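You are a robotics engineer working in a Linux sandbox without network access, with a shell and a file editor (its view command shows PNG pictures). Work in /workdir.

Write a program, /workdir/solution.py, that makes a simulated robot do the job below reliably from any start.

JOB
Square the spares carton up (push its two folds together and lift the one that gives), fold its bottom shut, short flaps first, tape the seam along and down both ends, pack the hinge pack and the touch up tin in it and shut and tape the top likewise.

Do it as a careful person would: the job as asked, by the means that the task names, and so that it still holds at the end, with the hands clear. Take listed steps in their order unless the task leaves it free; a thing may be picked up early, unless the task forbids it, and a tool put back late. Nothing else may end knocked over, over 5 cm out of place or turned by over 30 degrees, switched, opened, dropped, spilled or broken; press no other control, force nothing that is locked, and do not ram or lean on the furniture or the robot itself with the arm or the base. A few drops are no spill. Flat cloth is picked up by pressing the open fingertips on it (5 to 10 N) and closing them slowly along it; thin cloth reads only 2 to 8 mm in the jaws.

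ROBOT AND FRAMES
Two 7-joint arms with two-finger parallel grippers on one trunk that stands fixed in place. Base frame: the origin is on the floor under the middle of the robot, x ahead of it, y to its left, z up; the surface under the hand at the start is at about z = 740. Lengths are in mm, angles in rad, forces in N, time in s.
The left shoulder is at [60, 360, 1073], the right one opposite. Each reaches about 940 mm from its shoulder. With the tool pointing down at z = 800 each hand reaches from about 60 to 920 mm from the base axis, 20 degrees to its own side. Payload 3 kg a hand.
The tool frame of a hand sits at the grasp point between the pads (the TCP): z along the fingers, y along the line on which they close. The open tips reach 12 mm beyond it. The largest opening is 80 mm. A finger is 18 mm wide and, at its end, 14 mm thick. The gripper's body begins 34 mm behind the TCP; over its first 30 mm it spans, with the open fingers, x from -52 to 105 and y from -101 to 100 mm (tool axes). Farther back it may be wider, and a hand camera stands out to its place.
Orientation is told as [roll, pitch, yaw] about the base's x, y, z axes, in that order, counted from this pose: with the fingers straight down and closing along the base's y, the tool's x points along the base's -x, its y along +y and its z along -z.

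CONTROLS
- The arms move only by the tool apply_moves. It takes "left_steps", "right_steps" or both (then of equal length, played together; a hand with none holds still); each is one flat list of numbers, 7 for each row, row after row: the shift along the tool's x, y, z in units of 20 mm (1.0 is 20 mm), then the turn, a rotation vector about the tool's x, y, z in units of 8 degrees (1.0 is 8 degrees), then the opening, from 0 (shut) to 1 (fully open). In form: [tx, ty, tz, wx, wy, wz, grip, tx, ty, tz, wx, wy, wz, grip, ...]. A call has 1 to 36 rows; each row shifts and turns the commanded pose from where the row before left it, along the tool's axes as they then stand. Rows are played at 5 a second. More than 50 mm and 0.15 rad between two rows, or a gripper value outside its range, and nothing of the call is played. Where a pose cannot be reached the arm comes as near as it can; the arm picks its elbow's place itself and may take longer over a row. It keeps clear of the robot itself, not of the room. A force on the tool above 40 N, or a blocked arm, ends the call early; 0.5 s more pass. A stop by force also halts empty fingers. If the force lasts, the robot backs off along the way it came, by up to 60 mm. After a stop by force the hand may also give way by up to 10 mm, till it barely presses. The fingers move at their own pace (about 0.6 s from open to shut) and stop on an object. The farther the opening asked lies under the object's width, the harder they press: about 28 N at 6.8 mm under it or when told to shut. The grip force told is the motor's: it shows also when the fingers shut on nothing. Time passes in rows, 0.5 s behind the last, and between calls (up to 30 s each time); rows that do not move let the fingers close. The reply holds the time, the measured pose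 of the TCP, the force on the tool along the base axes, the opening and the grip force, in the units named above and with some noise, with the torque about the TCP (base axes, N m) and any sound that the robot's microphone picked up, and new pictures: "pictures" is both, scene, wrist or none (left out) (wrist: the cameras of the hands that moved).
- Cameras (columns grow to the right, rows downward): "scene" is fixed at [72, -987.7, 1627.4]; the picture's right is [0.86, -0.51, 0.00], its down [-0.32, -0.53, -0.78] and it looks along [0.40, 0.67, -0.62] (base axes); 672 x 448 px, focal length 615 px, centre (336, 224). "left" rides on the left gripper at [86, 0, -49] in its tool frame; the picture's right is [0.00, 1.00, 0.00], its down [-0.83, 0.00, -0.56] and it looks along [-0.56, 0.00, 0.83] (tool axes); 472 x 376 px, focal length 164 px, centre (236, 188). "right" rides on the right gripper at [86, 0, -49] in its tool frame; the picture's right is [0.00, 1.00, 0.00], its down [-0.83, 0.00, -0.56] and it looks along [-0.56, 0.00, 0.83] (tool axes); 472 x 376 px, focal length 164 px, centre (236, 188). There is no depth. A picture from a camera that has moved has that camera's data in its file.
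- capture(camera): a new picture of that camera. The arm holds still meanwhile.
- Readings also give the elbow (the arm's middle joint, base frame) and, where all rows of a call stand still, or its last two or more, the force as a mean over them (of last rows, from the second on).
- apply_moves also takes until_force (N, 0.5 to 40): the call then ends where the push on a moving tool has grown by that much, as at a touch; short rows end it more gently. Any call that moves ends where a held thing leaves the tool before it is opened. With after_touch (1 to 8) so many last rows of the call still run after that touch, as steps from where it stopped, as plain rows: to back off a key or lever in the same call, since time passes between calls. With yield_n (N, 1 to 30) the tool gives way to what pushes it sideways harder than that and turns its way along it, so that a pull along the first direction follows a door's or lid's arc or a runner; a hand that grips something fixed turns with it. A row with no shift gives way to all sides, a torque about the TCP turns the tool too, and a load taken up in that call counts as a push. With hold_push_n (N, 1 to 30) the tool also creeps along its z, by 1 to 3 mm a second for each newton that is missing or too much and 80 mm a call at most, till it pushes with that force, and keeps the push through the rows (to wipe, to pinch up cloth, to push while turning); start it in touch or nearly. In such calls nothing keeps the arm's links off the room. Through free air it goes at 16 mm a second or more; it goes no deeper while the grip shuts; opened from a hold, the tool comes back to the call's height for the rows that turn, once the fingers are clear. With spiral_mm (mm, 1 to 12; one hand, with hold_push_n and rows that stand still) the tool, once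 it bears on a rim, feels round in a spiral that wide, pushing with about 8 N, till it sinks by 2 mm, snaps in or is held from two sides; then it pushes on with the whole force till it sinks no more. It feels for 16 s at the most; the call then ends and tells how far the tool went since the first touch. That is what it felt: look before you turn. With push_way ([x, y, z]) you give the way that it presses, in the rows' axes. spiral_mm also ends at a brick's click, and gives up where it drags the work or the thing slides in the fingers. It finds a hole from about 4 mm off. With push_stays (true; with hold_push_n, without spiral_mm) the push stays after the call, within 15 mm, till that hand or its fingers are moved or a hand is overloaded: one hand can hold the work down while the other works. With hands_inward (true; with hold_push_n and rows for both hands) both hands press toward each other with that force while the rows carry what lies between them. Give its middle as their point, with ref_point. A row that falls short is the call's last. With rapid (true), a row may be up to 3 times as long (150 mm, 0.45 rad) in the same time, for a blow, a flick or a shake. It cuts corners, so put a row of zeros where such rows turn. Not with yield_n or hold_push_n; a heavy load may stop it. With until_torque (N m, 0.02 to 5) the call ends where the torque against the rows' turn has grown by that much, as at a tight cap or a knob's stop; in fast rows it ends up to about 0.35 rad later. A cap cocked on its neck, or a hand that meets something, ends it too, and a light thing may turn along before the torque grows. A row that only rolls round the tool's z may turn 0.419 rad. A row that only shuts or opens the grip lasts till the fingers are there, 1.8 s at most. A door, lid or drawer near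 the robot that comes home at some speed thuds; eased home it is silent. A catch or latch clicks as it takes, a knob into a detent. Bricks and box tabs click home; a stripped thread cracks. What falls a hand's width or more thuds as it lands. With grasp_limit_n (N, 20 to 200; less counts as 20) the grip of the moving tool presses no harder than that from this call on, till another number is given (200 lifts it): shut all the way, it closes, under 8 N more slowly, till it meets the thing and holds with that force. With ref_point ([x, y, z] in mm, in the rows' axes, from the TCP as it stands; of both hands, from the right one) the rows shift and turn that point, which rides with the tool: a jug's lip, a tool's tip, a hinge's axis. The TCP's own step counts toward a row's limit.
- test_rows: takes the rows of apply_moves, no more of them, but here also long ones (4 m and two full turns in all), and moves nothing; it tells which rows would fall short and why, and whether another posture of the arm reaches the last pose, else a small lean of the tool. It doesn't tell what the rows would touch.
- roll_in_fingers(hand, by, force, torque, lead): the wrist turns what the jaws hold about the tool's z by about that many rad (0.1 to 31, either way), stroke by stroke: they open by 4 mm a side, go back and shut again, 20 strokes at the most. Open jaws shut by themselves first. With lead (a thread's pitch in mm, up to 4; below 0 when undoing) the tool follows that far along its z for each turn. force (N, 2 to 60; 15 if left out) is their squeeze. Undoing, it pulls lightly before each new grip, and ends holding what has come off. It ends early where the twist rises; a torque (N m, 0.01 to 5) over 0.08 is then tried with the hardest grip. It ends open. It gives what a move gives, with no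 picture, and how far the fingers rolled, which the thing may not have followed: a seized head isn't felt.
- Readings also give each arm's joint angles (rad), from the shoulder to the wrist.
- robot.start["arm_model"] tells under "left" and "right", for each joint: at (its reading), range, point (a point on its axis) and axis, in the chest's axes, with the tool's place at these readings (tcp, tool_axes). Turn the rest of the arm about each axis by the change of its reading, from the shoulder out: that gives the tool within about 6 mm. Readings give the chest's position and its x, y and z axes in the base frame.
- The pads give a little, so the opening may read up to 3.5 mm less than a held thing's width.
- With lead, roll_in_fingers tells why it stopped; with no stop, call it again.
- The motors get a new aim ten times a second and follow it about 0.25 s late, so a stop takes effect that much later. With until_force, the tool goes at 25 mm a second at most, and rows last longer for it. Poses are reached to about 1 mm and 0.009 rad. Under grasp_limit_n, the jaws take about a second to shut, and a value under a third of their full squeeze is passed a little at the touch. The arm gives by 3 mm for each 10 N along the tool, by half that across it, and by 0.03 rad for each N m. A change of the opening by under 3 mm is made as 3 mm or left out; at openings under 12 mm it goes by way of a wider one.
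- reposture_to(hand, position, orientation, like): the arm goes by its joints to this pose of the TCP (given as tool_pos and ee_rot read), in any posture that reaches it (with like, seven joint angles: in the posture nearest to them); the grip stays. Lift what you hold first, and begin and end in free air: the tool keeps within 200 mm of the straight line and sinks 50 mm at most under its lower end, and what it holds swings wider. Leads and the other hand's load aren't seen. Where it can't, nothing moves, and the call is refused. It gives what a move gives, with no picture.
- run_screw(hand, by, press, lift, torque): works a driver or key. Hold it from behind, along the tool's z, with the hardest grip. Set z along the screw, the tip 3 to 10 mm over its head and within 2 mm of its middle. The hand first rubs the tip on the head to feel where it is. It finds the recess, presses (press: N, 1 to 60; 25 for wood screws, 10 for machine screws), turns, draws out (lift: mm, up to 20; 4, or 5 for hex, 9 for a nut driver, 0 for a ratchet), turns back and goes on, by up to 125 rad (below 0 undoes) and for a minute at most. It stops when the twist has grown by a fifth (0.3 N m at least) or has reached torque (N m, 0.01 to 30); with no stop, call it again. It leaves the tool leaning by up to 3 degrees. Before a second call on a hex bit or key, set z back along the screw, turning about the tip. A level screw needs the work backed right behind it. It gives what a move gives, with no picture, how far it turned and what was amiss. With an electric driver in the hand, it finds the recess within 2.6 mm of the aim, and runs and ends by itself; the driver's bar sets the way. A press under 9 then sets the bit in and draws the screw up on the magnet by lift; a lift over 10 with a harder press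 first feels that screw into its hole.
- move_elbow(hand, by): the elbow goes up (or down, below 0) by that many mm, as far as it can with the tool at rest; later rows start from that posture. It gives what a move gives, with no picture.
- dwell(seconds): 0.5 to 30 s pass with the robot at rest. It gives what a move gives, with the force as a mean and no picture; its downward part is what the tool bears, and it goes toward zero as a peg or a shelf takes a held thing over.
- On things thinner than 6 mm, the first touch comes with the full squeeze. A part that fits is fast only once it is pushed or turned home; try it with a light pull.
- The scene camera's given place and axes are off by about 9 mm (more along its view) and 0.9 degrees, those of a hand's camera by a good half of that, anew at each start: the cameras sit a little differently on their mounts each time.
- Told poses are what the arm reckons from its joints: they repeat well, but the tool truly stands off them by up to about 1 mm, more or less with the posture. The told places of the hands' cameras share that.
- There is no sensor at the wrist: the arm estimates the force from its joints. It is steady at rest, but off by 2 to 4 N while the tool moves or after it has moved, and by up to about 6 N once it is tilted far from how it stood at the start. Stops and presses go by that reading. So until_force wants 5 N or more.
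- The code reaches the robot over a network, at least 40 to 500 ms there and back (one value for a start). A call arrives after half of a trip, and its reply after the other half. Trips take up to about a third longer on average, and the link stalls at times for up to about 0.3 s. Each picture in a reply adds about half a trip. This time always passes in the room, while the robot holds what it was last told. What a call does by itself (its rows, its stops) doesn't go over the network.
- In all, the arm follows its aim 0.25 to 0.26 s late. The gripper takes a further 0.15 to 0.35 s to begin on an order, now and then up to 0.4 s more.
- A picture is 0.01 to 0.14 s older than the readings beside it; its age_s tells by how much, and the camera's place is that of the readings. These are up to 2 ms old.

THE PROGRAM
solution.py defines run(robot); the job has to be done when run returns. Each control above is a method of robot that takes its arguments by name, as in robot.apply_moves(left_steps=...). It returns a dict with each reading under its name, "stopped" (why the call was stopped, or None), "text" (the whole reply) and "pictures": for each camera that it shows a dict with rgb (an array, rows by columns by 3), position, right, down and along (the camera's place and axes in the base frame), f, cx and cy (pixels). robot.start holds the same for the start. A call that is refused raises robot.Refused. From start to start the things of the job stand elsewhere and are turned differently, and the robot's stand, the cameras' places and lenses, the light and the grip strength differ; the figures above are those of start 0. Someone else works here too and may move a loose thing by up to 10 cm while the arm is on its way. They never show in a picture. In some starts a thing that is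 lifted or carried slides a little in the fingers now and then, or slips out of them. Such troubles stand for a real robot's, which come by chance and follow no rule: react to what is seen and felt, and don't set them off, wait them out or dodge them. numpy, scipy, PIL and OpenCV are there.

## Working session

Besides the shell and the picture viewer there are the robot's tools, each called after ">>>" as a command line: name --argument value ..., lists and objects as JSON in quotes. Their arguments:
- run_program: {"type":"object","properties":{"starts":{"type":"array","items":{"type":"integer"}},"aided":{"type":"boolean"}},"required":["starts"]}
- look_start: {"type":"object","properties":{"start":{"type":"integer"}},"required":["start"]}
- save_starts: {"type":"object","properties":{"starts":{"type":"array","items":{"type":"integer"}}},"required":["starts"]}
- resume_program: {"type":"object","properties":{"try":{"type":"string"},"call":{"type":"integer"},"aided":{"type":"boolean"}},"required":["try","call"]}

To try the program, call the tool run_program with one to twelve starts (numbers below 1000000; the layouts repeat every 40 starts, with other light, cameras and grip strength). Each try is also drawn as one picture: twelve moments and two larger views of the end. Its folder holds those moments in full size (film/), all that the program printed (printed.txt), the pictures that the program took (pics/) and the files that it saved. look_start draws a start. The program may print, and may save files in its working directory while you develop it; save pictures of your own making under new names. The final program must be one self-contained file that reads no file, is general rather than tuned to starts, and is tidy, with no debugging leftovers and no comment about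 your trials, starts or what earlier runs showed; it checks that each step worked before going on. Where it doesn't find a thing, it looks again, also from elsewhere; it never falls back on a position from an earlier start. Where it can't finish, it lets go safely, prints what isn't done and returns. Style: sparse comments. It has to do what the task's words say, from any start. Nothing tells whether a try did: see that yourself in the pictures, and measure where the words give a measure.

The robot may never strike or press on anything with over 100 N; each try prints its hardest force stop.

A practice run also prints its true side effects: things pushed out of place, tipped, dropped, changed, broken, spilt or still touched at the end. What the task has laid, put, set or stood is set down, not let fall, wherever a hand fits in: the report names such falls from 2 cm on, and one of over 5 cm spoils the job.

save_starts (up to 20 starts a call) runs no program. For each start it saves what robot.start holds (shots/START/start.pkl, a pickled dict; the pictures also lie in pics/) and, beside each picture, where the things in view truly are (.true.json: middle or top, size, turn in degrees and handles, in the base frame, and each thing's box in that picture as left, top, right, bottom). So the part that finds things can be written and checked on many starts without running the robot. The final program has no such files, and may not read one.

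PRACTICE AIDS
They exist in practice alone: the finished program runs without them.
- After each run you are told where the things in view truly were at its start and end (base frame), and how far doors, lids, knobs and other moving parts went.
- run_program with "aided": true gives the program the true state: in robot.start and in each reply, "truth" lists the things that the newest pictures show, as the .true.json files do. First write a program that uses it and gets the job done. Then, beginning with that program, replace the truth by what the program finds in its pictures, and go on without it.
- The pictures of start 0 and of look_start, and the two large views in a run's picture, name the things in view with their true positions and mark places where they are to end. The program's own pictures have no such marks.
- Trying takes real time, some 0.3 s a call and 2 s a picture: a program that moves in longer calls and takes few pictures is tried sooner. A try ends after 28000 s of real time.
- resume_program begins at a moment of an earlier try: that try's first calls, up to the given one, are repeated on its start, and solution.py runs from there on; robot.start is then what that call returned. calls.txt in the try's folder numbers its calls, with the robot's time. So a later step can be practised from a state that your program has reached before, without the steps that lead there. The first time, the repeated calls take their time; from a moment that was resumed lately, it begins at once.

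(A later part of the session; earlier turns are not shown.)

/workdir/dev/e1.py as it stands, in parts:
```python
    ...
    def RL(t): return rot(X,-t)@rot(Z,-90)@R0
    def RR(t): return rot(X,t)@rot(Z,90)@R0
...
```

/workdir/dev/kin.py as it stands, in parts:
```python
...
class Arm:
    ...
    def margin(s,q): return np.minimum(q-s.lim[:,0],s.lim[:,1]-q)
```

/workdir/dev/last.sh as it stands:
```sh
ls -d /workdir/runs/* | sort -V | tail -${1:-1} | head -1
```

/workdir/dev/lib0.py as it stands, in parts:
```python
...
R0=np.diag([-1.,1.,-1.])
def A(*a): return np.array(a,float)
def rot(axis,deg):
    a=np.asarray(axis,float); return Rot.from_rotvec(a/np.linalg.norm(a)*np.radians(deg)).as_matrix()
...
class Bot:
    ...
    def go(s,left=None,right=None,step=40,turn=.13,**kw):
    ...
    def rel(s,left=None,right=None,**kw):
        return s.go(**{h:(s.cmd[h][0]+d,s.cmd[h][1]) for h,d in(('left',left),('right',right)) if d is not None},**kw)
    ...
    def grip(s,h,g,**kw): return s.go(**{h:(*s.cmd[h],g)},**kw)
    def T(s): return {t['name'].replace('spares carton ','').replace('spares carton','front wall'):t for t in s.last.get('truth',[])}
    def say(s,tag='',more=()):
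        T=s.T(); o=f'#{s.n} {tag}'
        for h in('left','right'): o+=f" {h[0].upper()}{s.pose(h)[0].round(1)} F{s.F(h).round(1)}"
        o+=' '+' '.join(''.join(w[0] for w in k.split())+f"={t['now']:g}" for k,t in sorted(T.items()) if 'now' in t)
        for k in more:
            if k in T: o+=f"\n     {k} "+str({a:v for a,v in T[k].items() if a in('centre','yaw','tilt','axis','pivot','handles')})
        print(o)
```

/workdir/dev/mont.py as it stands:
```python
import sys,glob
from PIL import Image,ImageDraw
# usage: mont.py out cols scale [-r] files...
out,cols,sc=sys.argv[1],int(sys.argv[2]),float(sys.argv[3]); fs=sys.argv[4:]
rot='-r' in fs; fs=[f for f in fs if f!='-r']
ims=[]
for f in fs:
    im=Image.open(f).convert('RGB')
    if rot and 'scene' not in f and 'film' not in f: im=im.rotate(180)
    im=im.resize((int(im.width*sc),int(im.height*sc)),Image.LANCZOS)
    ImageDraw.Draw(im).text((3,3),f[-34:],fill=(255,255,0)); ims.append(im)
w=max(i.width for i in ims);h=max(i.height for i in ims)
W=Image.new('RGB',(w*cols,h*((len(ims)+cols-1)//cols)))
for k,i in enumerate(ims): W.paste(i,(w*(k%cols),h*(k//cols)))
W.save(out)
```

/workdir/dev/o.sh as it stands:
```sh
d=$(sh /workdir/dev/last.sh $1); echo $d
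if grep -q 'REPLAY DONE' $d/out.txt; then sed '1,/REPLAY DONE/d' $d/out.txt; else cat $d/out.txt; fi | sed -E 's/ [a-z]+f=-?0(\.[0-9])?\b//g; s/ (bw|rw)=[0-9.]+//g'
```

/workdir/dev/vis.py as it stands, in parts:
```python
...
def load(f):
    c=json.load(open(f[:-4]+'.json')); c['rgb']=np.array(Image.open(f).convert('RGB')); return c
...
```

```bash
cd /workdir; sh dev/o.sh | grep -v -E "^(left|chest)"; d=$(sh dev/last.sh); python3 dev/mont.py v/a.png 3 .8 -r $(ls $d/pics/*.png | tail -6)
```

```text
/workdir/runs/013_start36
#20 arc110 L[651.4 146.5 755.1] F[-1.3  8.8 -4.7] R[650.6 -33.4 885.2] F[ 0.5 -8.9 -0.5] lw=135
     front wall {'centre': [649.0, -14.0, 771.0], 'yaw': -90.0, 'tilt': 5}
#21 arc90 L[650.7 143.  755.3] F[-0.9  0.8 -3.1] R[650.3 -76.2 897.3] F[-1.8 -0.2  4.2] lw=99.3
     front wall {'centre': [649.0, 4.0, 742.0], 'yaw': -90.0, 'tilt': 0}
#22 rel L[650.8 143.1 755.1] F[-0.8  0.8 -3.4] R[649.8 -92.4 909.3] F[ 0.  -0.4 -0.2] lw=79.1
#23 rel L[650.6 173.3 834.8] F[-1.1 -0.3 -3.1] R[ 649.6 -152.2  928.9] F[ 1.3 -0.1 -0.4] lw=79.1
     front wall {'centre': [649.0, 4.0, 742.0], 'yaw': -90.0, 'tilt': 0}
     back wall {'centre': [648.0, -22.0, 883.0], 'axis': [-1.0, 0.0, 0.0], 'pivot': [648.0, -122.0, 881.0]}
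#26 touch L[643.5 109.9 817.7] F[-2.2  3.8 -6.1] R[ 644.  -129.   818.2] F[-0.3 -2.5  3.2] lw=84.9
     front wall {'centre': [645.0, -2.0, 742.0], 'yaw': -88.0, 'tilt': 0}
#27 sq L[644.3 105.1 817.4] F[-2.3  3.5 -5.8] R[ 643.2 -124.   817.4] F[-0.6 -3.1  1. ] lw=73
     front wall {'centre': [647.0, -5.0, 764.0], 'yaw': -86.0, 'tilt': 13}
#28 turned L[653.9 103.9 904.3] F[-4.2  2.9  2.7] R[ 654.2 -124.4  903.9] F[ 0.  -3.8 -0.6] ftf=5.4 lw=57.8
     front wall {'centre': [623.0, 16.0, 783.0], 'yaw': -77.0, 'tilt': 20}
#29 down L[657.  108.  870.5] F[-0.6 12.  13. ] R[ 654.1 -131.   864.8] F[ -4.7 -17.    1.2] ftf=5.4 lw=60.5
     front wall {'centre': [625.0, 20.0, 764.0], 'yaw': -79.0, 'tilt': 12}
#30 rel L[653.8 129.5 864. ] F[-2.6  1.6 -3.4] R[ 653.8 -148.7  864.5] F[ 1.3 -1.8 -2.1] ftf=1.2 lw=67.7
     front wall {'centre': [626.0, 27.0, 742.0], 'yaw': -79.0, 'tilt': 0}
     back wall {'centre': [636.0, -25.0, 875.0], 'axis': [-0.98, -0.2, 0.0], 'pivot': [656.0, -123.0, 873.0]}
     left wall {'centre': [611.0, 101.0, 809.0], 'axis': [-0.98, -0.2, 0.0], 'pivot': [617.0, 73.0, 873.0]}
     right wall {'centre': [651.0, -99.0, 808.0], 'axis': [-0.98, -0.2, 0.0], 'pivot': [646.0, -71.0, 743.0]}
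     left bottom flap {'centre': [533.0, 85.0, 809.0], 'handles': [[508.0, 72.0, 830.0]], 'axis': [0.07, -0.37, 0.93], 'pivot': [568.0, 92.0, 809.0]}
     right bottom flap {'centre': [573.0, -114.0, 808.0], 'handles': [[544.0, -111.0, 787.0]], 'axis': [-0.07, 0.37, -0.93], 'pivot': [608.0, -107.0, 808.0]}
```

View /workdir/v/a.png

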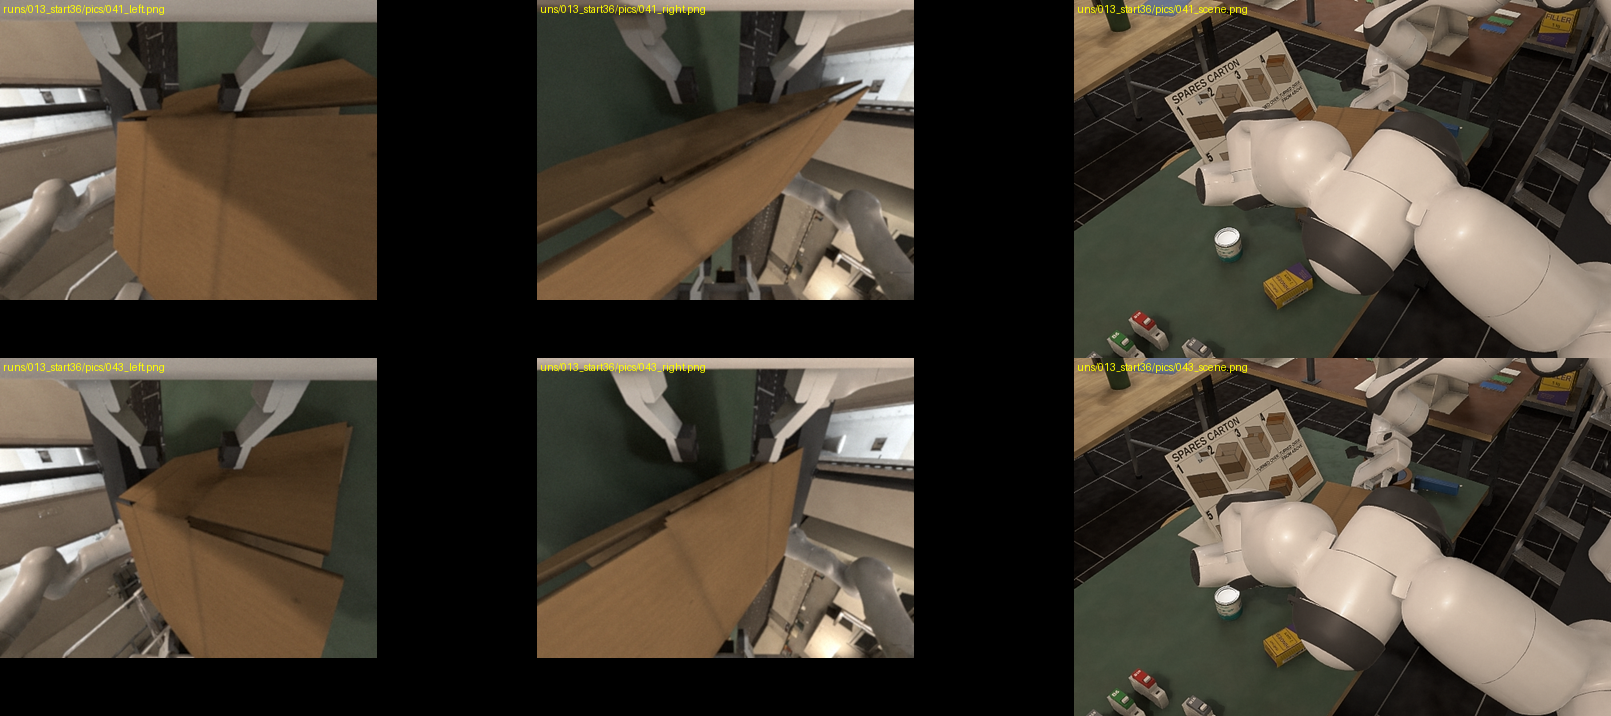

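```bash
cd /workdir; ls; cat dev/lib0.py; cat dev/e1.py; cat dev/rec.py; cat dev/mk.sh dev/o.sh dev/last.sh
```

```text
dev
pics
runs
shots
solution.py
start0
v
import numpy as np, json, pickle
from scipy.spatial.transform import Rotation as Rot
np.set_printoptions(precision=2,suppress=True,linewidth=200)
R0=np.diag([-1.,1.,-1.])
def A(*a): return np.array(a,float)
def rot(axis,deg):
    a=np.asarray(axis,float); return Rot.from_rotvec(a/np.linalg.norm(a)*np.radians(deg)).as_matrix()
def sin(d): return np.sin(np.radians(d))
def cos(d): return np.cos(np.radians(d))
X,Y,Z=np.eye(3)
def hull(g):
    w=40*g+13
    P=[(x,y,12) for x in(-9,9) for y in(-w,w)]+[(x,y,z) for x in(-22,22) for y in(-101,101) for z in(-36,-100)]
    P+=[(-52,y,z) for y in(-17,17) for z in(-44,-80)]+[(x,y,z) for x,z in((93,-49),(109,-68)) for y in(-15,15)]
    P+=[(50*cos(a),50*sin(a),z) for a in range(0,360,45) for z in(-110,-290)]+[(0,90,-130),(0,-90,-130)]
    return np.array(P,float)
class Bot:
    def __init__(s,robot):
        s.r=robot; s.last=robot.start; s.g={h:s.last[h+'_gripper_width']/80 for h in('left','right')}
        for h in s.g:
            if s.last[h+'_grasp_force']>5: s.g[h]=0.
        s.cmd={h:s.pose(h) for h in s.g}; s.n=0
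    def pose(s,h):
        return np.array(s.last[h+'_tool_pos']),Rot.from_euler('xyz',s.last[h+'_ee_rot']).as_matrix()@R0
    def F(s,h): return np.array(s.last[h+'_wrist_force'])
    def go(s,left=None,right=None,step=40,turn=.13,**kw):
        W={h:(w if isinstance(w,list) else [w]) for h,w in(('left',left),('right',right)) if w is not None}
        cur=s.cmd; rows={h:[] for h in W}
        for i in range(len(next(iter(W.values())))):
            n=1
            for h in W:
                p,R=W[h][i][:2]
                n=max(n,int(np.ceil(np.linalg.norm(p-cur[h][0])/step)),int(np.ceil(Rot.from_matrix(cur[h][1].T@R).magnitude()/turn)))
            for h in W:
                p,R=W[h][i][:2]
                if len(W[h][i])>2: s.g[h]=W[h][i][2]
                p0,Ra=cur[h]; w=Rot.from_matrix(Ra.T@R).as_rotvec()/n
                for k in range(n):
                    Rk=Ra@Rot.from_rotvec(w*k).as_matrix()
                    low=(hull(s.g[h])@(Rk@Rot.from_rotvec(w).as_matrix())[2]).min()+(p0+(p-p0)*(k+1)/n)[2]
                    assert low>737,f'{h} would hit the table {low} {p}'
                    rows[h].append([*(Rk.T@(p-p0)/n/20),*(np.degrees(w)/8),min(1,max(0,s.g[h]))])
                cur[h]=(p,R)
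        N=len(next(iter(rows.values())))
        pics=kw.pop('pictures',None)
        for i in range(0,N,36):
            a={h+'_steps':[float(x) for r in rows[h][i:i+36] for x in r] for h in rows}
            if pics and i+36>=N: a['pictures']=pics
            s.last=s.r.apply_moves(**a,**kw); s.n+=1
            odd=[l for l in s.last['text'].split('\n') if not l.startswith(('clock','left_','right_','chest','stops so far','left joints allow','right joints allow'))]
            if odd: print(f'  [{s.n}]',' | '.join(odd).replace('the force on the tool changed by as much as was asked; the commanded pose now lies on the row\'s line, as far along as the tool got','touch')[:260])
            if s.last['stopped'] or 'out of reach' in s.last['text'] or 'hold_push_n' in kw or 'yield_n' in kw:
                for h in W: s.cmd[h]=s.pose(h)
                assert 'passed its limit' not in s.last['text']
                break
        return s.last
    def rel(s,left=None,right=None,**kw):
        return s.go(**{h:(s.cmd[h][0]+d,s.cmd[h][1]) for h,d in(('left',left),('right',right)) if d is not None},**kw)
    def dwell(s,t): s.last=s.r.dwell(seconds=t); s.n+=1
    def pic(s,*cams):
        for c in cams: s.last=s.r.capture(camera=c); s.n+=1
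    def grip(s,h,g,**kw): return s.go(**{h:(*s.cmd[h],g)},**kw)
    def T(s): return {t['name'].replace('spares carton ','').replace('spares carton','front wall'):t for t in s.last.get('truth',[])}
    def say(s,tag='',more=()):
        T=s.T(); o=f'#{s.n} {tag}'
        for h in('left','right'): o+=f" {h[0].upper()}{s.pose(h)[0].round(1)} F{s.F(h).round(1)}"
        o+=' '+' '.join(''.join(w[0] for w in k.split())+f"={t['now']:g}" for k,t in sorted(T.items()) if 'now' in t)
        for k in more:
            if k in T: o+=f"\n     {k} "+str({a:v for a,v in T[k].items() if a in('centre','yaw','tilt','axis','pivot','handles')})
        print(o)
def run(robot):
    b=Bot(robot)
    c=A(650,-30,740)
    def RL(t): return rot(X,-t)@rot(Z,-90)@R0
    def RR(t): return rot(X,t)@rot(Z,90)@R0
    e=A(-9,0,12)
    b.go(left=(c+A(0,200,150),RL(0),.3),right=(c+A(0,-190,150),RR(0),.3),pictures='both')
    ok=False
    for tl,hl,tr,hr,d in[(8,3,8,9,d) for d in(11,14,17,20,23,26)]:
        y=b.T()['front wall']['centre'][1]
        pl=A(650,y+105,740+hl)-RL(tl)@e; pr=A(650,y-245,740+hr)-RR(tr)@e
        b.go(left=[(pl+10*Z,RL(tl)),(pl,RL(tl))],right=[(pr+10*Z,RR(tr)),(pr,RR(tr))],step=20)
        print(tl,hl,tr,hr,d)
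        b.rel(left=-d*Y,right=d*Y,step=2); b.say('sq')
        b.rel(right=12*Z,step=3); b.say('lift')
        if b.T()['left wall']['now']>4: ok=True;break
        b.rel(right=-12*Z,step=3)
        b.rel(left=d*Y,right=-d*Y,step=6)
    b.rel(right=12*Z+Y,step=3); b.say('lift')
    b.rel(right=12*Z+Y,step=3); b.say('lift')

    a0=b.pose('left')[0]+b.pose('left')[1]@e; a0[0]=650; a0[2]=743.5
    def W(t,sq):
        tl=np.clip(t-50,8,32)
        a=a0+Z*max(0,18*sin(tl)-2.5)
        cc=a0+A(0,-200-140*cos(t),140*sin(t))
        return (a-sq*Y-RL(tl)@e,RL(tl)),(cc+sq*Y-RR(8)@e,RR(8))
    def arc(ts,sq,**k):
        w=[W(t,sq) for t in ts]
        b.go(left=[x[0] for x in w],right=[x[1] for x in w],step=6,**k); b.say(f'arc{ts[-1]}',['front wall'])
    arc([22,26,30],5);arc([35,40,45],3);arc([50,55,60],2);arc([65,70,75],2,pictures='both');arc([80,85,90],2,pictures='both')
    arc([85,80,75,70],2);arc([65,60],2)
    arc([65,70,75,80,85,90,95,100],2);
    arc([105,110],2)
    arc([105,100,95,90],2)
    b.rel(right=A(0,-15,15),step=3);b.say('rel')
    b.rel(right=A(0,-60,20),left=A(0,30,80),step=10);b.say('rel',['front wall','back wall'])
    T=b.T(); c=(A(*T['front wall']['centre'])+A(*T['back wall']['centre']))/2
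    def side(s,c,hw,rho,t,g=.5):
        H=rot(Y,rho)@np.array([Z,np.cross(-s*Y,Z),-s*Y]).T; R=H@rot(Y,-t); k=9*np.sign(t)
        return c+s*hw*Y+H@A(k,0,0)-R@A(k,0,12),R,g
    def both(L,**k):
        b.go(left=[side(1,*a) for a in L],right=[side(-1,*a) for a in L],**k)
    b.go(left=[(c+A(0,200,150),rot(X,-30)@R0)],right=[(c+A(0,-200,150),rot(X,30)@R0)])
    both([(c+100*Z,160,-45,30),(c,140,-45,30)],pictures='both')
    both([(c,103.5,-45,30)],step=6);b.say('touch',['front wall'])
    both([(c,98.5,-45,30)],step=3);b.say('sq',['front wall'])
    c1=A(c[0],c[1],740+118)
    both([(c1+40*Z,98.5,-45,30),(c1+40*Z,98.5,45,30)],step=20,pictures='both');b.say('turned',['front wall'])
    both([(c1+Z,98.5,45,30)],step=8);b.say('down',['front wall'])
    both([(c1+Z,125,45,30)],step=8,pictures='both');b.say('rel',['front wall','back wall','left wall','right wall','left bottom flap','right bottom flap'])

class _Rec:
    """Development only: logs replies, and replays them up to the moment of a resume."""
    def __init__(s,robot,src):
        import pickle,zlib
        s._r=robot; s.Refused=robot.Refused; s._q=[]; s.start=robot.start; s._f=open('log.pkl','wb')
        if robot.start['clock']>0:
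            L=[]
            with open(src,'rb') as f:
                while True:
                    try: L.append(pickle.load(f))
                    except EOFError: break
            k=min((abs(e[1].get('clock',-9)-robot.start['clock']),i) for i,e in enumerate(L) if isinstance(e[1],dict))
            print('REPLAY',k,len(L))
            s.start=L[0][1]; s._q=L[1:k[1]+1]
        pickle.dump(('start',s.start,{}),s._f)
    def __getattr__(s,name):
        import pickle
        def f(**kw):
            if s._q:
                n,r,kw0=s._q.pop(0)
                assert n==name,(n,name)
                kw=kw0
                if not s._q: print('REPLAY DONE')
            else:
                try: r=getattr(s._r,name)(**kw)
                except s.Refused as e: r=str(e)
            pickle.dump((name,r,kw),s._f); s._f.flush()
            if isinstance(r,str): raise s.Refused(r)
            return r
        return f
_run=run
def run(robot):
    import sys,traceback
    out=sys.stdout; sys.stdout=open('out.txt','w',buffering=1)
    try: _run(_Rec(robot,_SRC))
    except Exception: traceback.print_exc(file=sys.stdout); print('CRASH',file=out)
    finally: sys.stdout=out
# usage: mk.sh script.py [run number to replay from]
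cd /workdir
cat dev/lib0.py dev/$1 > solution.py
src=$( [ -n "$2" ] && ls -d /workdir/runs/$(printf %03d $2)_* )
echo "_SRC='$src/log.pkl'" >> solution.py; cat dev/rec.py >> solution.py; echo $src
d=$(sh /workdir/dev/last.sh $1); echo $d
if grep -q 'REPLAY DONE' $d/out.txt; then sed '1,/REPLAY DONE/d' $d/out.txt; else cat $d/out.txt; fi | sed -E 's/ [a-z]+f=-?0(\.[0-9])?\b//g; s/ (bw|rw)=[0-9.]+//g'
ls -d /workdir/runs/* | sort -V | tail -${1:-1} | head -1
```

```bash
cd /workdir; cat dev/kin.py dev/vis.py dev/truth.py dev/mont.py dev/e2.py; ls runs 2>/dev/null | tail; sh dev/last.sh
```

```text
import numpy as np,pickle
from scipy.spatial.transform import Rotation as Rot
M=pickle.load(open('/workdir/shots/0/start.pkl','rb'))['arm_model']
CH=np.array([0,0,1073.])
def rv(a,t):
    K=np.array([[0,-a[2],a[1]],[a[2],0,-a[0]],[-a[1],a[0],0]]); return np.eye(3)+np.sin(t)*K+(1-np.cos(t))*K@K
class Arm:
    def __init__(s,h):
        m=M[h]; s.h=h; s.at=np.array(m['at']); s.lim=np.array(m['range']); s.pt=np.array(m['point'])+CH
        s.ax=np.array(m['axis']); s.ax/=np.linalg.norm(s.ax,axis=1)[:,None]; s.tcp=np.array(m['tcp'])+CH; s.R=np.array(m['tool_axes']).T
    def fk(s,q):
        R=np.eye(3);t=np.zeros(3);P=[];Ax=[]
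        for i in range(7):
            P.append(R@s.pt[i]+t);Ax.append(R@s.ax[i])
            r=rv(s.ax[i],q[i]-s.at[i]); t=t+R@(s.pt[i]-r@s.pt[i]); R=R@r
        return R@s.tcp+t,R@s.R,np.array(P),np.array(Ax)
    def ik(s,p,R,q,it=30,bias=0.):
        q=np.array(q,float)
        for k in range(it):
            p1,R1,P,Ax=s.fk(q)
            e=np.r_[(p-p1)/300,Rot.from_matrix(R@R1.T).as_rotvec()]
            if np.abs(e).max()<1e-4 and k>0: break
            J=np.vstack([np.cross(Ax,p1-P).T/300,Ax.T]); free=np.ones(7,bool)
            for _ in range(3):
                Jf=J*free; Ji=Jf.T@np.linalg.inv(Jf@Jf.T+1e-3*np.eye(6)); dq=Ji@e
                dq*=min(1,.3/np.abs(dq).max()) if np.abs(dq).max()>0 else 1
                bad=((q+dq<s.lim[:,0])|(q+dq>s.lim[:,1]))&free
                if not bad.any(): break
                q=np.where(bad,np.clip(q+dq,*s.lim.T),q); free&=~bad
            q=np.clip(q+dq,*s.lim.T)
        return q,np.abs(e).max()
    def margin(s,q): return np.minimum(q-s.lim[:,0],s.lim[:,1]-q)
import json,numpy as np,cv2
from PIL import Image
def load(f):
    c=json.load(open(f[:-4]+'.json')); c['rgb']=np.array(Image.open(f).convert('RGB')); return c
def proj(c,P):
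    d=P-np.array(c['position']); z=d@np.array(c['along'])
    return c['cx']+c['f']*(d@np.array(c['right']))/z, c['cy']+c['f']*(d@np.array(c['down']))/z,z
def rect(c,o,a,b,ra,rb,sc=4,grid=20):
    o,a,b=map(lambda v:np.array(v,float),(o,a,b))
    A,B=np.meshgrid(np.arange(ra[0],ra[1],1/sc),np.arange(rb[0],rb[1],1/sc))
    u,v,z=proj(c,o+A[...,None]*a+B[...,None]*b)
    im=cv2.remap(c['rgb'],(u-.5).astype('f4'),(v-.5).astype('f4'),cv2.INTER_CUBIC)
    ov=im.copy()
    for t in range(int(np.ceil(ra[0]/grid))*grid,ra[1],grid):
        x=int((t-ra[0])*sc);cv2.line(ov,(x,0),(x,9999),(0,255,255));cv2.putText(im,str(t),(x,12),0,.4,(255,255,0));cv2.putText(ov,str(t),(x,12),0,.4,(255,255,0))
    for t in range(int(np.ceil(rb[0]/grid))*grid,rb[1],grid):
        y=int((t-rb[0])*sc);cv2.line(ov,(0,y),(9999,y),(0,255,255));cv2.putText(im,str(t),(0,y),0,.4,(255,255,0));cv2.putText(ov,str(t),(0,y),0,.4,(255,255,0))
    return cv2.addWeighted(im,.75,ov,.25,0)
def save(ims,cols,f='/workdir/v/a.png'):
    h=max(i.shape[0] for i in ims);w=max(i.shape[1] for i in ims)
    W=np.zeros((h*((len(ims)+cols-1)//cols),w*cols,3),np.uint8)
    for k,i in enumerate(ims): W[k//cols*h:k//cols*h+i.shape[0],k%cols*w:k%cols*w+i.shape[1]]=i if i.ndim==3 else i[...,None]
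    Image.fromarray(W).save(f)
import json,numpy as np
def things(s):
    seen={}
    for c in ['scene','left','right']:
        for t in json.load(open(f'/workdir/shots/{s}/pics/000_{c}.true.json'))['things']:
            seen.setdefault(t['name'],t)
    return seen
import sys,glob
from PIL import Image,ImageDraw
# usage: mont.py out cols scale [-r] files...
out,cols,sc=sys.argv[1],int(sys.argv[2]),float(sys.argv[3]); fs=sys.argv[4:]
rot='-r' in fs; fs=[f for f in fs if f!='-r']
ims=[]
for f in fs:
    im=Image.open(f).convert('RGB')
    if rot and 'scene' not in f and 'film' not in f: im=im.rotate(180)
    im=im.resize((int(im.width*sc),int(im.height*sc)),Image.LANCZOS)
    ImageDraw.Draw(im).text((3,3),f[-34:],fill=(255,255,0)); ims.append(im)
w=max(i.width for i in ims);h=max(i.height for i in ims)
W=Image.new('RGB',(w*cols,h*((len(ims)+cols-1)//cols)))
for k,i in enumerate(ims): W.paste(i,(w*(k%cols),h*(k//cols)))
W.save(out)
def run(robot):
    b=Bot(robot)
    g=b.T()['blue tape gun']; G=rot(Z,g['yaw']); o=A(*g['handles'][0])
    gx=50
    p=o+G@A(gx,0,-2); R=G@R0
    b.go(right=[(p+80*Z,R,.7)],left=(A(450,350,1000),R0),pictures='both')
    b.go(right=(p,R),step=20); b.grip('right',0); b.dwell(.5); print(b.last['text'])
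    b.rel(right=60*Z,step=8,pictures='both'); b.dwell(1); b.say('lift',['blue tape gun']); print(b.last['text'])
    b.dwell(5); b.say('lift',['blue tape gun'])
    b.rel(right=150*Z)
    def gun(roller,phi):
        G=rot(Y,phi)@rot(X,90)
        return roller-G@A(235-gx,-33.5,2),G@R0
    b.go(right=[gun(A(720,-250,950),0),gun(A(720,-100,800),70)],left=[(A(600,300,950),rot(Z,-90)@R0),(A(680,130,860),rot(X,-25)@rot(Z,-90)@R0)],pictures='both');b.say('use',['blue tape gun']); print(b.last['text'])
    b.rel(right=-45*Z,step=3,until_force=6);b.say('touch',['blue tape gun'])
    b.rel(right=-5*Z);b.say('press',['blue tape gun'])
    for i in range(4):
        b.rel(right=-25*X,step=5);b.say('pull',['blue tape gun','front wall'])
    b.pic('left','right','scene')
    b.go(left=(A(680,-10,830),rot(X,0)@rot(Z,-90)@R0),pictures='wrist')
    def rollerpos():
        p,R=b.cmd['right']; return p+R@R0@A(235-gx,-33.5,2)
    r0=rollerpos()
    b.go(right=gun(r0+A(0,0,40),70),step=5);b.say('up',['front wall']);b.pic('left')
    for phi in(35,100,125):
        b.go(right=gun(r0+A(120,0,40),phi));b.say('up',['front wall'])
        b.go(right=gun(r0+A(120,0,0),phi),step=5);b.dwell(1);b.say('down',['front wall']);b.pic('left')
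        for i in range(1,4):
            b.go(right=gun(r0+A(120-30*i,0,0),phi),step=5);b.say(f'pull{phi}',['front wall'])
        b.pic('left')
        b.rel(right=A(-10,0,40),step=5);b.say('up',['front wall']);b.pic('left')
004_start33
005_start36
006_start36
007_start36
008_start36
009_start36
010_start36
011_start36
012_start36
013_start36
/workdir/runs/013_start36
```

```bash
cd /workdir; ls runs/013_start36 runs/013_start36/film runs/013_start36/pics | head -60; python3 - <<'E'
import pickle
L=[]
with open('runs/013_start36/log.pkl','rb') as f:
    while True:
        try: L.append(pickle.load(f))
        except EOFError: break
for t in L[23][1]['truth']: print(t)
print(L[23][1]['text'])
E
```

```text
runs/013_start36:
calls.txt
film
film.png
log.pkl
out.txt
pics
printed.txt
solution.py

runs/013_start36/film:
00_37s.png
01_43s.png
02_43s.png
03_50s.png
04_56s.png
05_56s.png
06_59s.png
07_59s.png
08_66s.png
09_70s.png
10_70s.png
11_70s.png

runs/013_start36/pics:
038_left.json
038_left.png
038_right.json
038_right.png
038_scene.json
038_scene.png
041_left.json
041_left.png
041_right.json
041_right.png
041_scene.json
041_scene.png
043_left.json
043_left.png
043_right.json
043_right.png
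043_scene.json
043_scene.png
{'name': 'spares carton', 'centre': [649.0, 4.0, 742.0], 'size': [200.0, 96.0, 4.0], 'yaw': -90.0, 'tilt': 0, 'foot_top_z': [740.0, 743.0]}
{'name': 'hinge pack', 'centre': [604.0, 305.0, 760.0], 'size': [50.0, 90.0, 40.0], 'yaw': -20.0, 'tilt': 0, 'foot_top_z': [740.0, 780.0]}
{'name': 'touch up tin', 'centre': [780.0, 295.0, 769.0], 'size': [56.0, 56.0, 58.0], 'yaw': -169.0, 'tilt': 0, 'foot_top_z': [740.0, 798.0]}
{'name': 'spares carton left wall', 'centre': [649.0, 93.0, 813.0], 'moves': 'turns', 'axis': [-1.0, 0.0, 0.0], 'pivot': [649.0, 78.0, 881.0], 'now': 79.1, 'shut_open': [90.0, 0.0]}
{'name': 'spares carton left top flap', 'centre': [729.0, 92.0, 813.0], 'handles': [[756.0, 92.0, 813.0]], 'moves': 'turns', 'axis': [0.0, 0.19, -0.98], 'pivot': [693.0, 93.0, 813.0], 'now': 0.0, 'shut_open': [90.0, 0.0]}
{'name': 'spares carton left bottom flap', 'centre': [569.0, 93.0, 813.0], 'handles': [[542.0, 89.0, 835.0]], 'moves': 'turns', 'axis': [0.0, -0.19, 0.98], 'pivot': [605.0, 93.0, 813.0], 'now': 0.0, 'shut_open': [90.0, 0.0]}
{'name': 'spares carton right wall', 'centre': [648.0, -111.0, 812.0], 'moves': 'turns', 'axis': [-1.0, 0.0, 0.0], 'pivot': [648.0, -96.0, 743.0], 'now': 79.1, 'shut_open': [90.0, 0.0]}
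{'name': 'spares carton back wall', 'centre': [648.0, -22.0, 883.0], 'moves': 'turns', 'axis': [-1.0, 0.0, 0.0], 'pivot': [648.0, -122.0, 881.0], 'now': 100.9, 'shut_open': [90.0, 0.0]}
{'name': 'spares carton right top flap', 'centre': [728.0, -111.0, 812.0], 'handles': [[755.0, -111.0, 812.0]], 'moves': 'turns', 'axis': [0.0, -0.19, 0.98], 'pivot': [692.0, -111.0, 812.0], 'now': 0.0, 'shut_open': [90.0, 0.0]}
{'name': 'spares carton right bottom flap', 'centre': [568.0, -111.0, 812.0], 'handles': [[541.0, -106.0, 790.0]], 'moves': 'turns', 'axis': [0.0, 0.19, -0.98], 'pivot': [604.0, -111.0, 812.0], 'now': -0.0, 'shut_open': [90.0, 0.0]}
{'name': 'spares carton back top flap', 'centre': [732.0, -23.0, 883.0], 'handles': [[760.0, -23.0, 883.0]], 'moves': 'turns', 'axis': [0.0, 1.0, 0.0], 'pivot': [697.0, -22.0, 883.0], 'now': 0.0, 'shut_open': [90.0, 0.0]}
{'name': 'spares carton back bottom flap', 'centre': [565.0, -22.0, 883.0], 'handles': [[537.0, -54.0, 883.0]], 'moves': 'turns', 'axis': [0.0, -1.0, 0.0], 'pivot': [600.0, -22.0, 883.0], 'now': 0.0, 'shut_open': [90.0, 0.0]}
{'name': 'spares carton front top flap', 'centre': [732.0, 4.0, 742.0], 'handles': [[760.0, 4.0, 742.0]], 'moves': 'turns', 'axis': [0.0, -1.0, 0.0], 'pivot': [697.0, 4.0, 742.0], 'now': 0.0, 'shut_open': [90.0, 0.0]}
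{'name': 'spares carton front bottom flap', 'centre': [565.0, 4.0, 742.0], 'handles': [[538.0, 37.0, 742.0]], 'moves': 'turns', 'axis': [0.0, 1.0, 0.0], 'pivot': [600.0, 4.0, 742.0], 'now': 0.0, 'shut_open': [90.0, 0.0]}
{'name': 'blue tape gun', 'centre': [659.0, -346.0, 769.0], 'size': [307.0, 125.0, 58.0], 'yaw': 10.0, 'tilt': 0, 'foot_top_z': [740.0, 798.0], 'handles': [[570.0, -379.0, 769.0]]}
{'name': 'circuit breaker', 'centre': [635.0, 525.0, 778.0], 'size': [18.0, 82.0, 75.0], 'yaw': -90.0, 'tilt': 0, 'foot_top_z': [740.0, 815.0]}
clock: 52.4
left_tool_pos: [650.6, 173.3, 834.8]
left_ee_rot: [0.0, -0.56, -1.569]
left_wrist_force: [-1.1, -0.3, -3.1]
left_ft_torque: [-0.23, -0.07, 0.02]
left_gripper_width: 24.0
left_grasp_force: 0.1
left_joint angles: [-0.688, 0.866, 0.92, 2.03, -0.194, 0.49, -1.384]
left_elbow: [312.9, 483.1, 1240.0]
right_tool_pos: [649.6, -152.2, 928.9]
right_ee_rot: [0.002, -0.141, 1.567]
right_wrist_force: [1.3, -0.1, -0.4]
right_ft_torque: [-0.01, 0.23, 0.16]
right_gripper_width: 24.4
right_grasp_force: 0.1
right_joint angles: [0.077, 0.389, 0.251, 1.955, 0.059, 0.768, -1.3]
right_elbow: [251.9, -325.0, 1335.0]
left joints allow a turn about the tool's z of: [2.793, -4.189]
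right joints allow a turn about the tool's z of: [3.665, -2.967]
chest position: [-0.0, 0.1, 1072.9]
chest axes: [[1.0, 0.0, -0.0001], [0.0, 1.0, 0.0], [0.0001, 0.0, 1.0]]
```

View /workdir/start0/pics/000_scene.png

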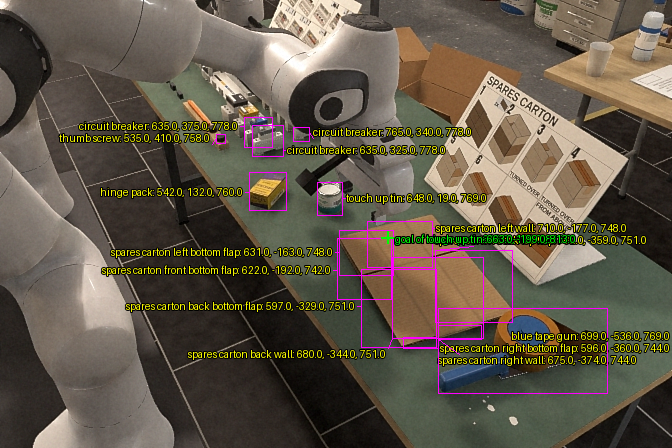

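```bash
cd /workdir; cat > /tmp/k1.py <<'E'
import sys; sys.path.insert(0,'dev')
from lib0 import *; from kin import *
for h in('left','right'):
    a=Arm(h); print(h,a.lim.T); print(a.pt, a.ax)
    break
def best(a,p,R,n=30):
    rng=np.random.default_rng(0); out=[]
    for i in range(n):
        q,e=a.ik(p,R,rng.uniform(*a.lim.T),it=60)
        if e<1e-3: out.append((a.margin(q).min(),q,a.fk(q)[2][3]))
    return sorted(out,key=lambda x:-x[0])[:2]
for h,s in(('left',1),('right',-1)):
  a=Arm(h)
  for yaw in(-90,90):
    for t in(0,25):
        R=rot(Y,-90)@rot(X,-s*t)@rot(Z,yaw)@R0
        print(h,yaw,t,*[f'{m:.2f} {q} {e.round()}' for m,q,e in best(a,A(555,-22,883),R)],sep='\n   ')
E
python3 /tmp/k1.py
```

```text
left [[-2.86 -1.73 -2.86  0.1  -2.86 -0.58 -3.65]
 [ 2.86  1.73  2.86  3.04  2.86  3.12  2.08]]
[[  60.   360.  1073. ]
 [  60.   360.  1073. ]
 [  27.9  372.1 1387.1]
 [ 102.   336.8 1396.1]
 [ 441.3  176.9 1279.6]
 [ 441.3  176.9 1279.6]
 [ 521.   139.6 1172.6]] [[ 0.    0.   -1.  ]
 [ 0.35  0.94  0.  ]
 [ 0.1  -0.04 -0.99]
 [ 0.43  0.9   0.01]
 [-0.79  0.37  0.49]
 [ 0.42  0.91 -0.  ]
 [ 0.    0.    1.  ]]
left
   -90
   0
   0.66 [ 1.46  0.68 -0.58  2.16 -2.04  1.08  1.42] [ 133.  114. 1275.]
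   0.58 [-1.41 -0.85  2.27  2.14 -1.93  0.87  1.5 ] [  79.   80. 1241.]
left
   -90
   25
   0.23 [-1.57 -0.72  2.38  2.28 -2.63  1.08  1.84] [ 118.  108. 1273.]
   0.11 [ 2.42 -1.59 -1.97  2.31  2.75  1.21  0.29] [ 348.  510. 1035.]
left
   90
   0
   0.89 [ 1.71  0.84 -0.85  2.14 -1.94  0.89 -1.65] [  84.   83. 1244.]
   0.80 [ 1.42  0.66 -0.54  2.16 -2.06  1.1  -1.74] [ 140.  119. 1278.]
left
   90
   25
   0.33 [-1.09 -1.4   1.95  2.19 -2.5   0.67 -0.68] [ -19.   44. 1096.]
   0.27 [-1.44 -0.82  2.26  2.27 -2.59  1.02 -1.2 ] [  90.   88. 1251.]
right
   -90
   0
   0.79 [ 1.69  0.78 -0.85  2.25 -2.04  0.94 -1.57] [  92.  -94. 1260.]
   0.73 [ 1.44  0.63 -0.6   2.27 -2.13  1.11 -1.66] [ 138. -127. 1288.]
right
   -90
   25
   0.20 [-1.46 -0.78  2.24  2.37 -2.66  1.1  -1.15] [  96.  -95. 1260.]
   0.18 [-1.51 -0.74  2.28  2.37 -2.68  1.12 -1.19] [ 107. -103. 1269.]
right
   90
   0
   0.58 [ 1.46  0.64 -0.62  2.27 -2.12  1.1   1.49] [ 134. -124. 1286.]
   0.49 [-1.53 -0.72  2.37  2.25 -2.07  1.    1.55] [ 107. -104. 1271.]
right
   90
   25
   0.13 [-1.7  -0.62  2.44  2.39 -2.74  1.19  1.82] [ 143. -134. 1294.]
   0.09 [-1.47 -0.77  2.25  2.37 -2.67  1.1   1.98] [  99.  -97. 1263.]
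```

```bash
cd /workdir; python3 - <<'E'
s=open('dev/lib0.py').read()
s=s.replace("cur=s.cmd; rows={h:[] for h in W}","test=kw.pop('test',False); cur=dict(s.cmd) if test else s.cmd; rows={h:[] for h in W}")
s=s.replace("        pics=kw.pop('pictures',None)\n","""        pics=kw.pop('pictures',None)
        if test:
            r=s.r.test_rows(**{h+'_steps':[float(x) for r in rows[h][:36] for x in r] for h in rows}); s.n+=1; print('TEST',N,r['text'][:400]); return r
""")
s=s.replace("    def T(s):","    def q(s,h): return np.array(s.last[h+'_joint angles'])\n    def T(s):")
open('dev/lib0.py','w').write(s)
e=open('dev/e1.py').read()
head=e[:e.index("    T=b.T(); c=(A(")]
open('dev/h1.py','w').write(head)
open('dev/e3.py','w').write(head+'''    T=b.T(); bw=A(*T['back wall']['centre']); fw=A(*T['front wall']['centre'])
    Rg=rot(Y,-90)@RL(0)
    pg=bw+A(-118+16,0,0)
    b.go(left=[(A(600,220,1000),RL(0),.7),(A(500,0,960),RL(0))],right=[(A(600,-300,1000),RR(0)),(A(520,-400,1050),R0)])
    b.go(left=(pg-50*X,Rg),pictures='both'); print(b.q('left'))
    b.go(left=(pg,Rg),step=15); b.grip('left',0,grasp_limit_n=20); b.say('grip',['front wall']); print(b.last['left_gripper_width'],b.last['left_grasp_force'])
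    e0=A(fw[0]+118,bw[1],740)
    def roll(a,dz=0):
        e1=A(e0[0]-(e0[0]-580)*a/90,bw[1],740+dz)
        return e1+rot(Y,a)@(pg-e0),rot(Y,a)@Rg
    for a in(30,60,90):
        b.go(left=[roll(t) for t in range(a-25,a+1,5)],pictures='scene'); b.say(f'roll{a}',['front wall','back wall'])
    b.rel(left=10*Z,step=3); b.say('up',['front wall','back wall'])
    b.rel(left=-10*Z,step=3); b.say('down',['front wall','back wall'])
    b.grip('left',.5,pictures='both'); b.say('rel',['front wall','back wall'])
''')
E
sh dev/mk.sh e3.py 13
```

```text
/workdir/runs/013_start36
```

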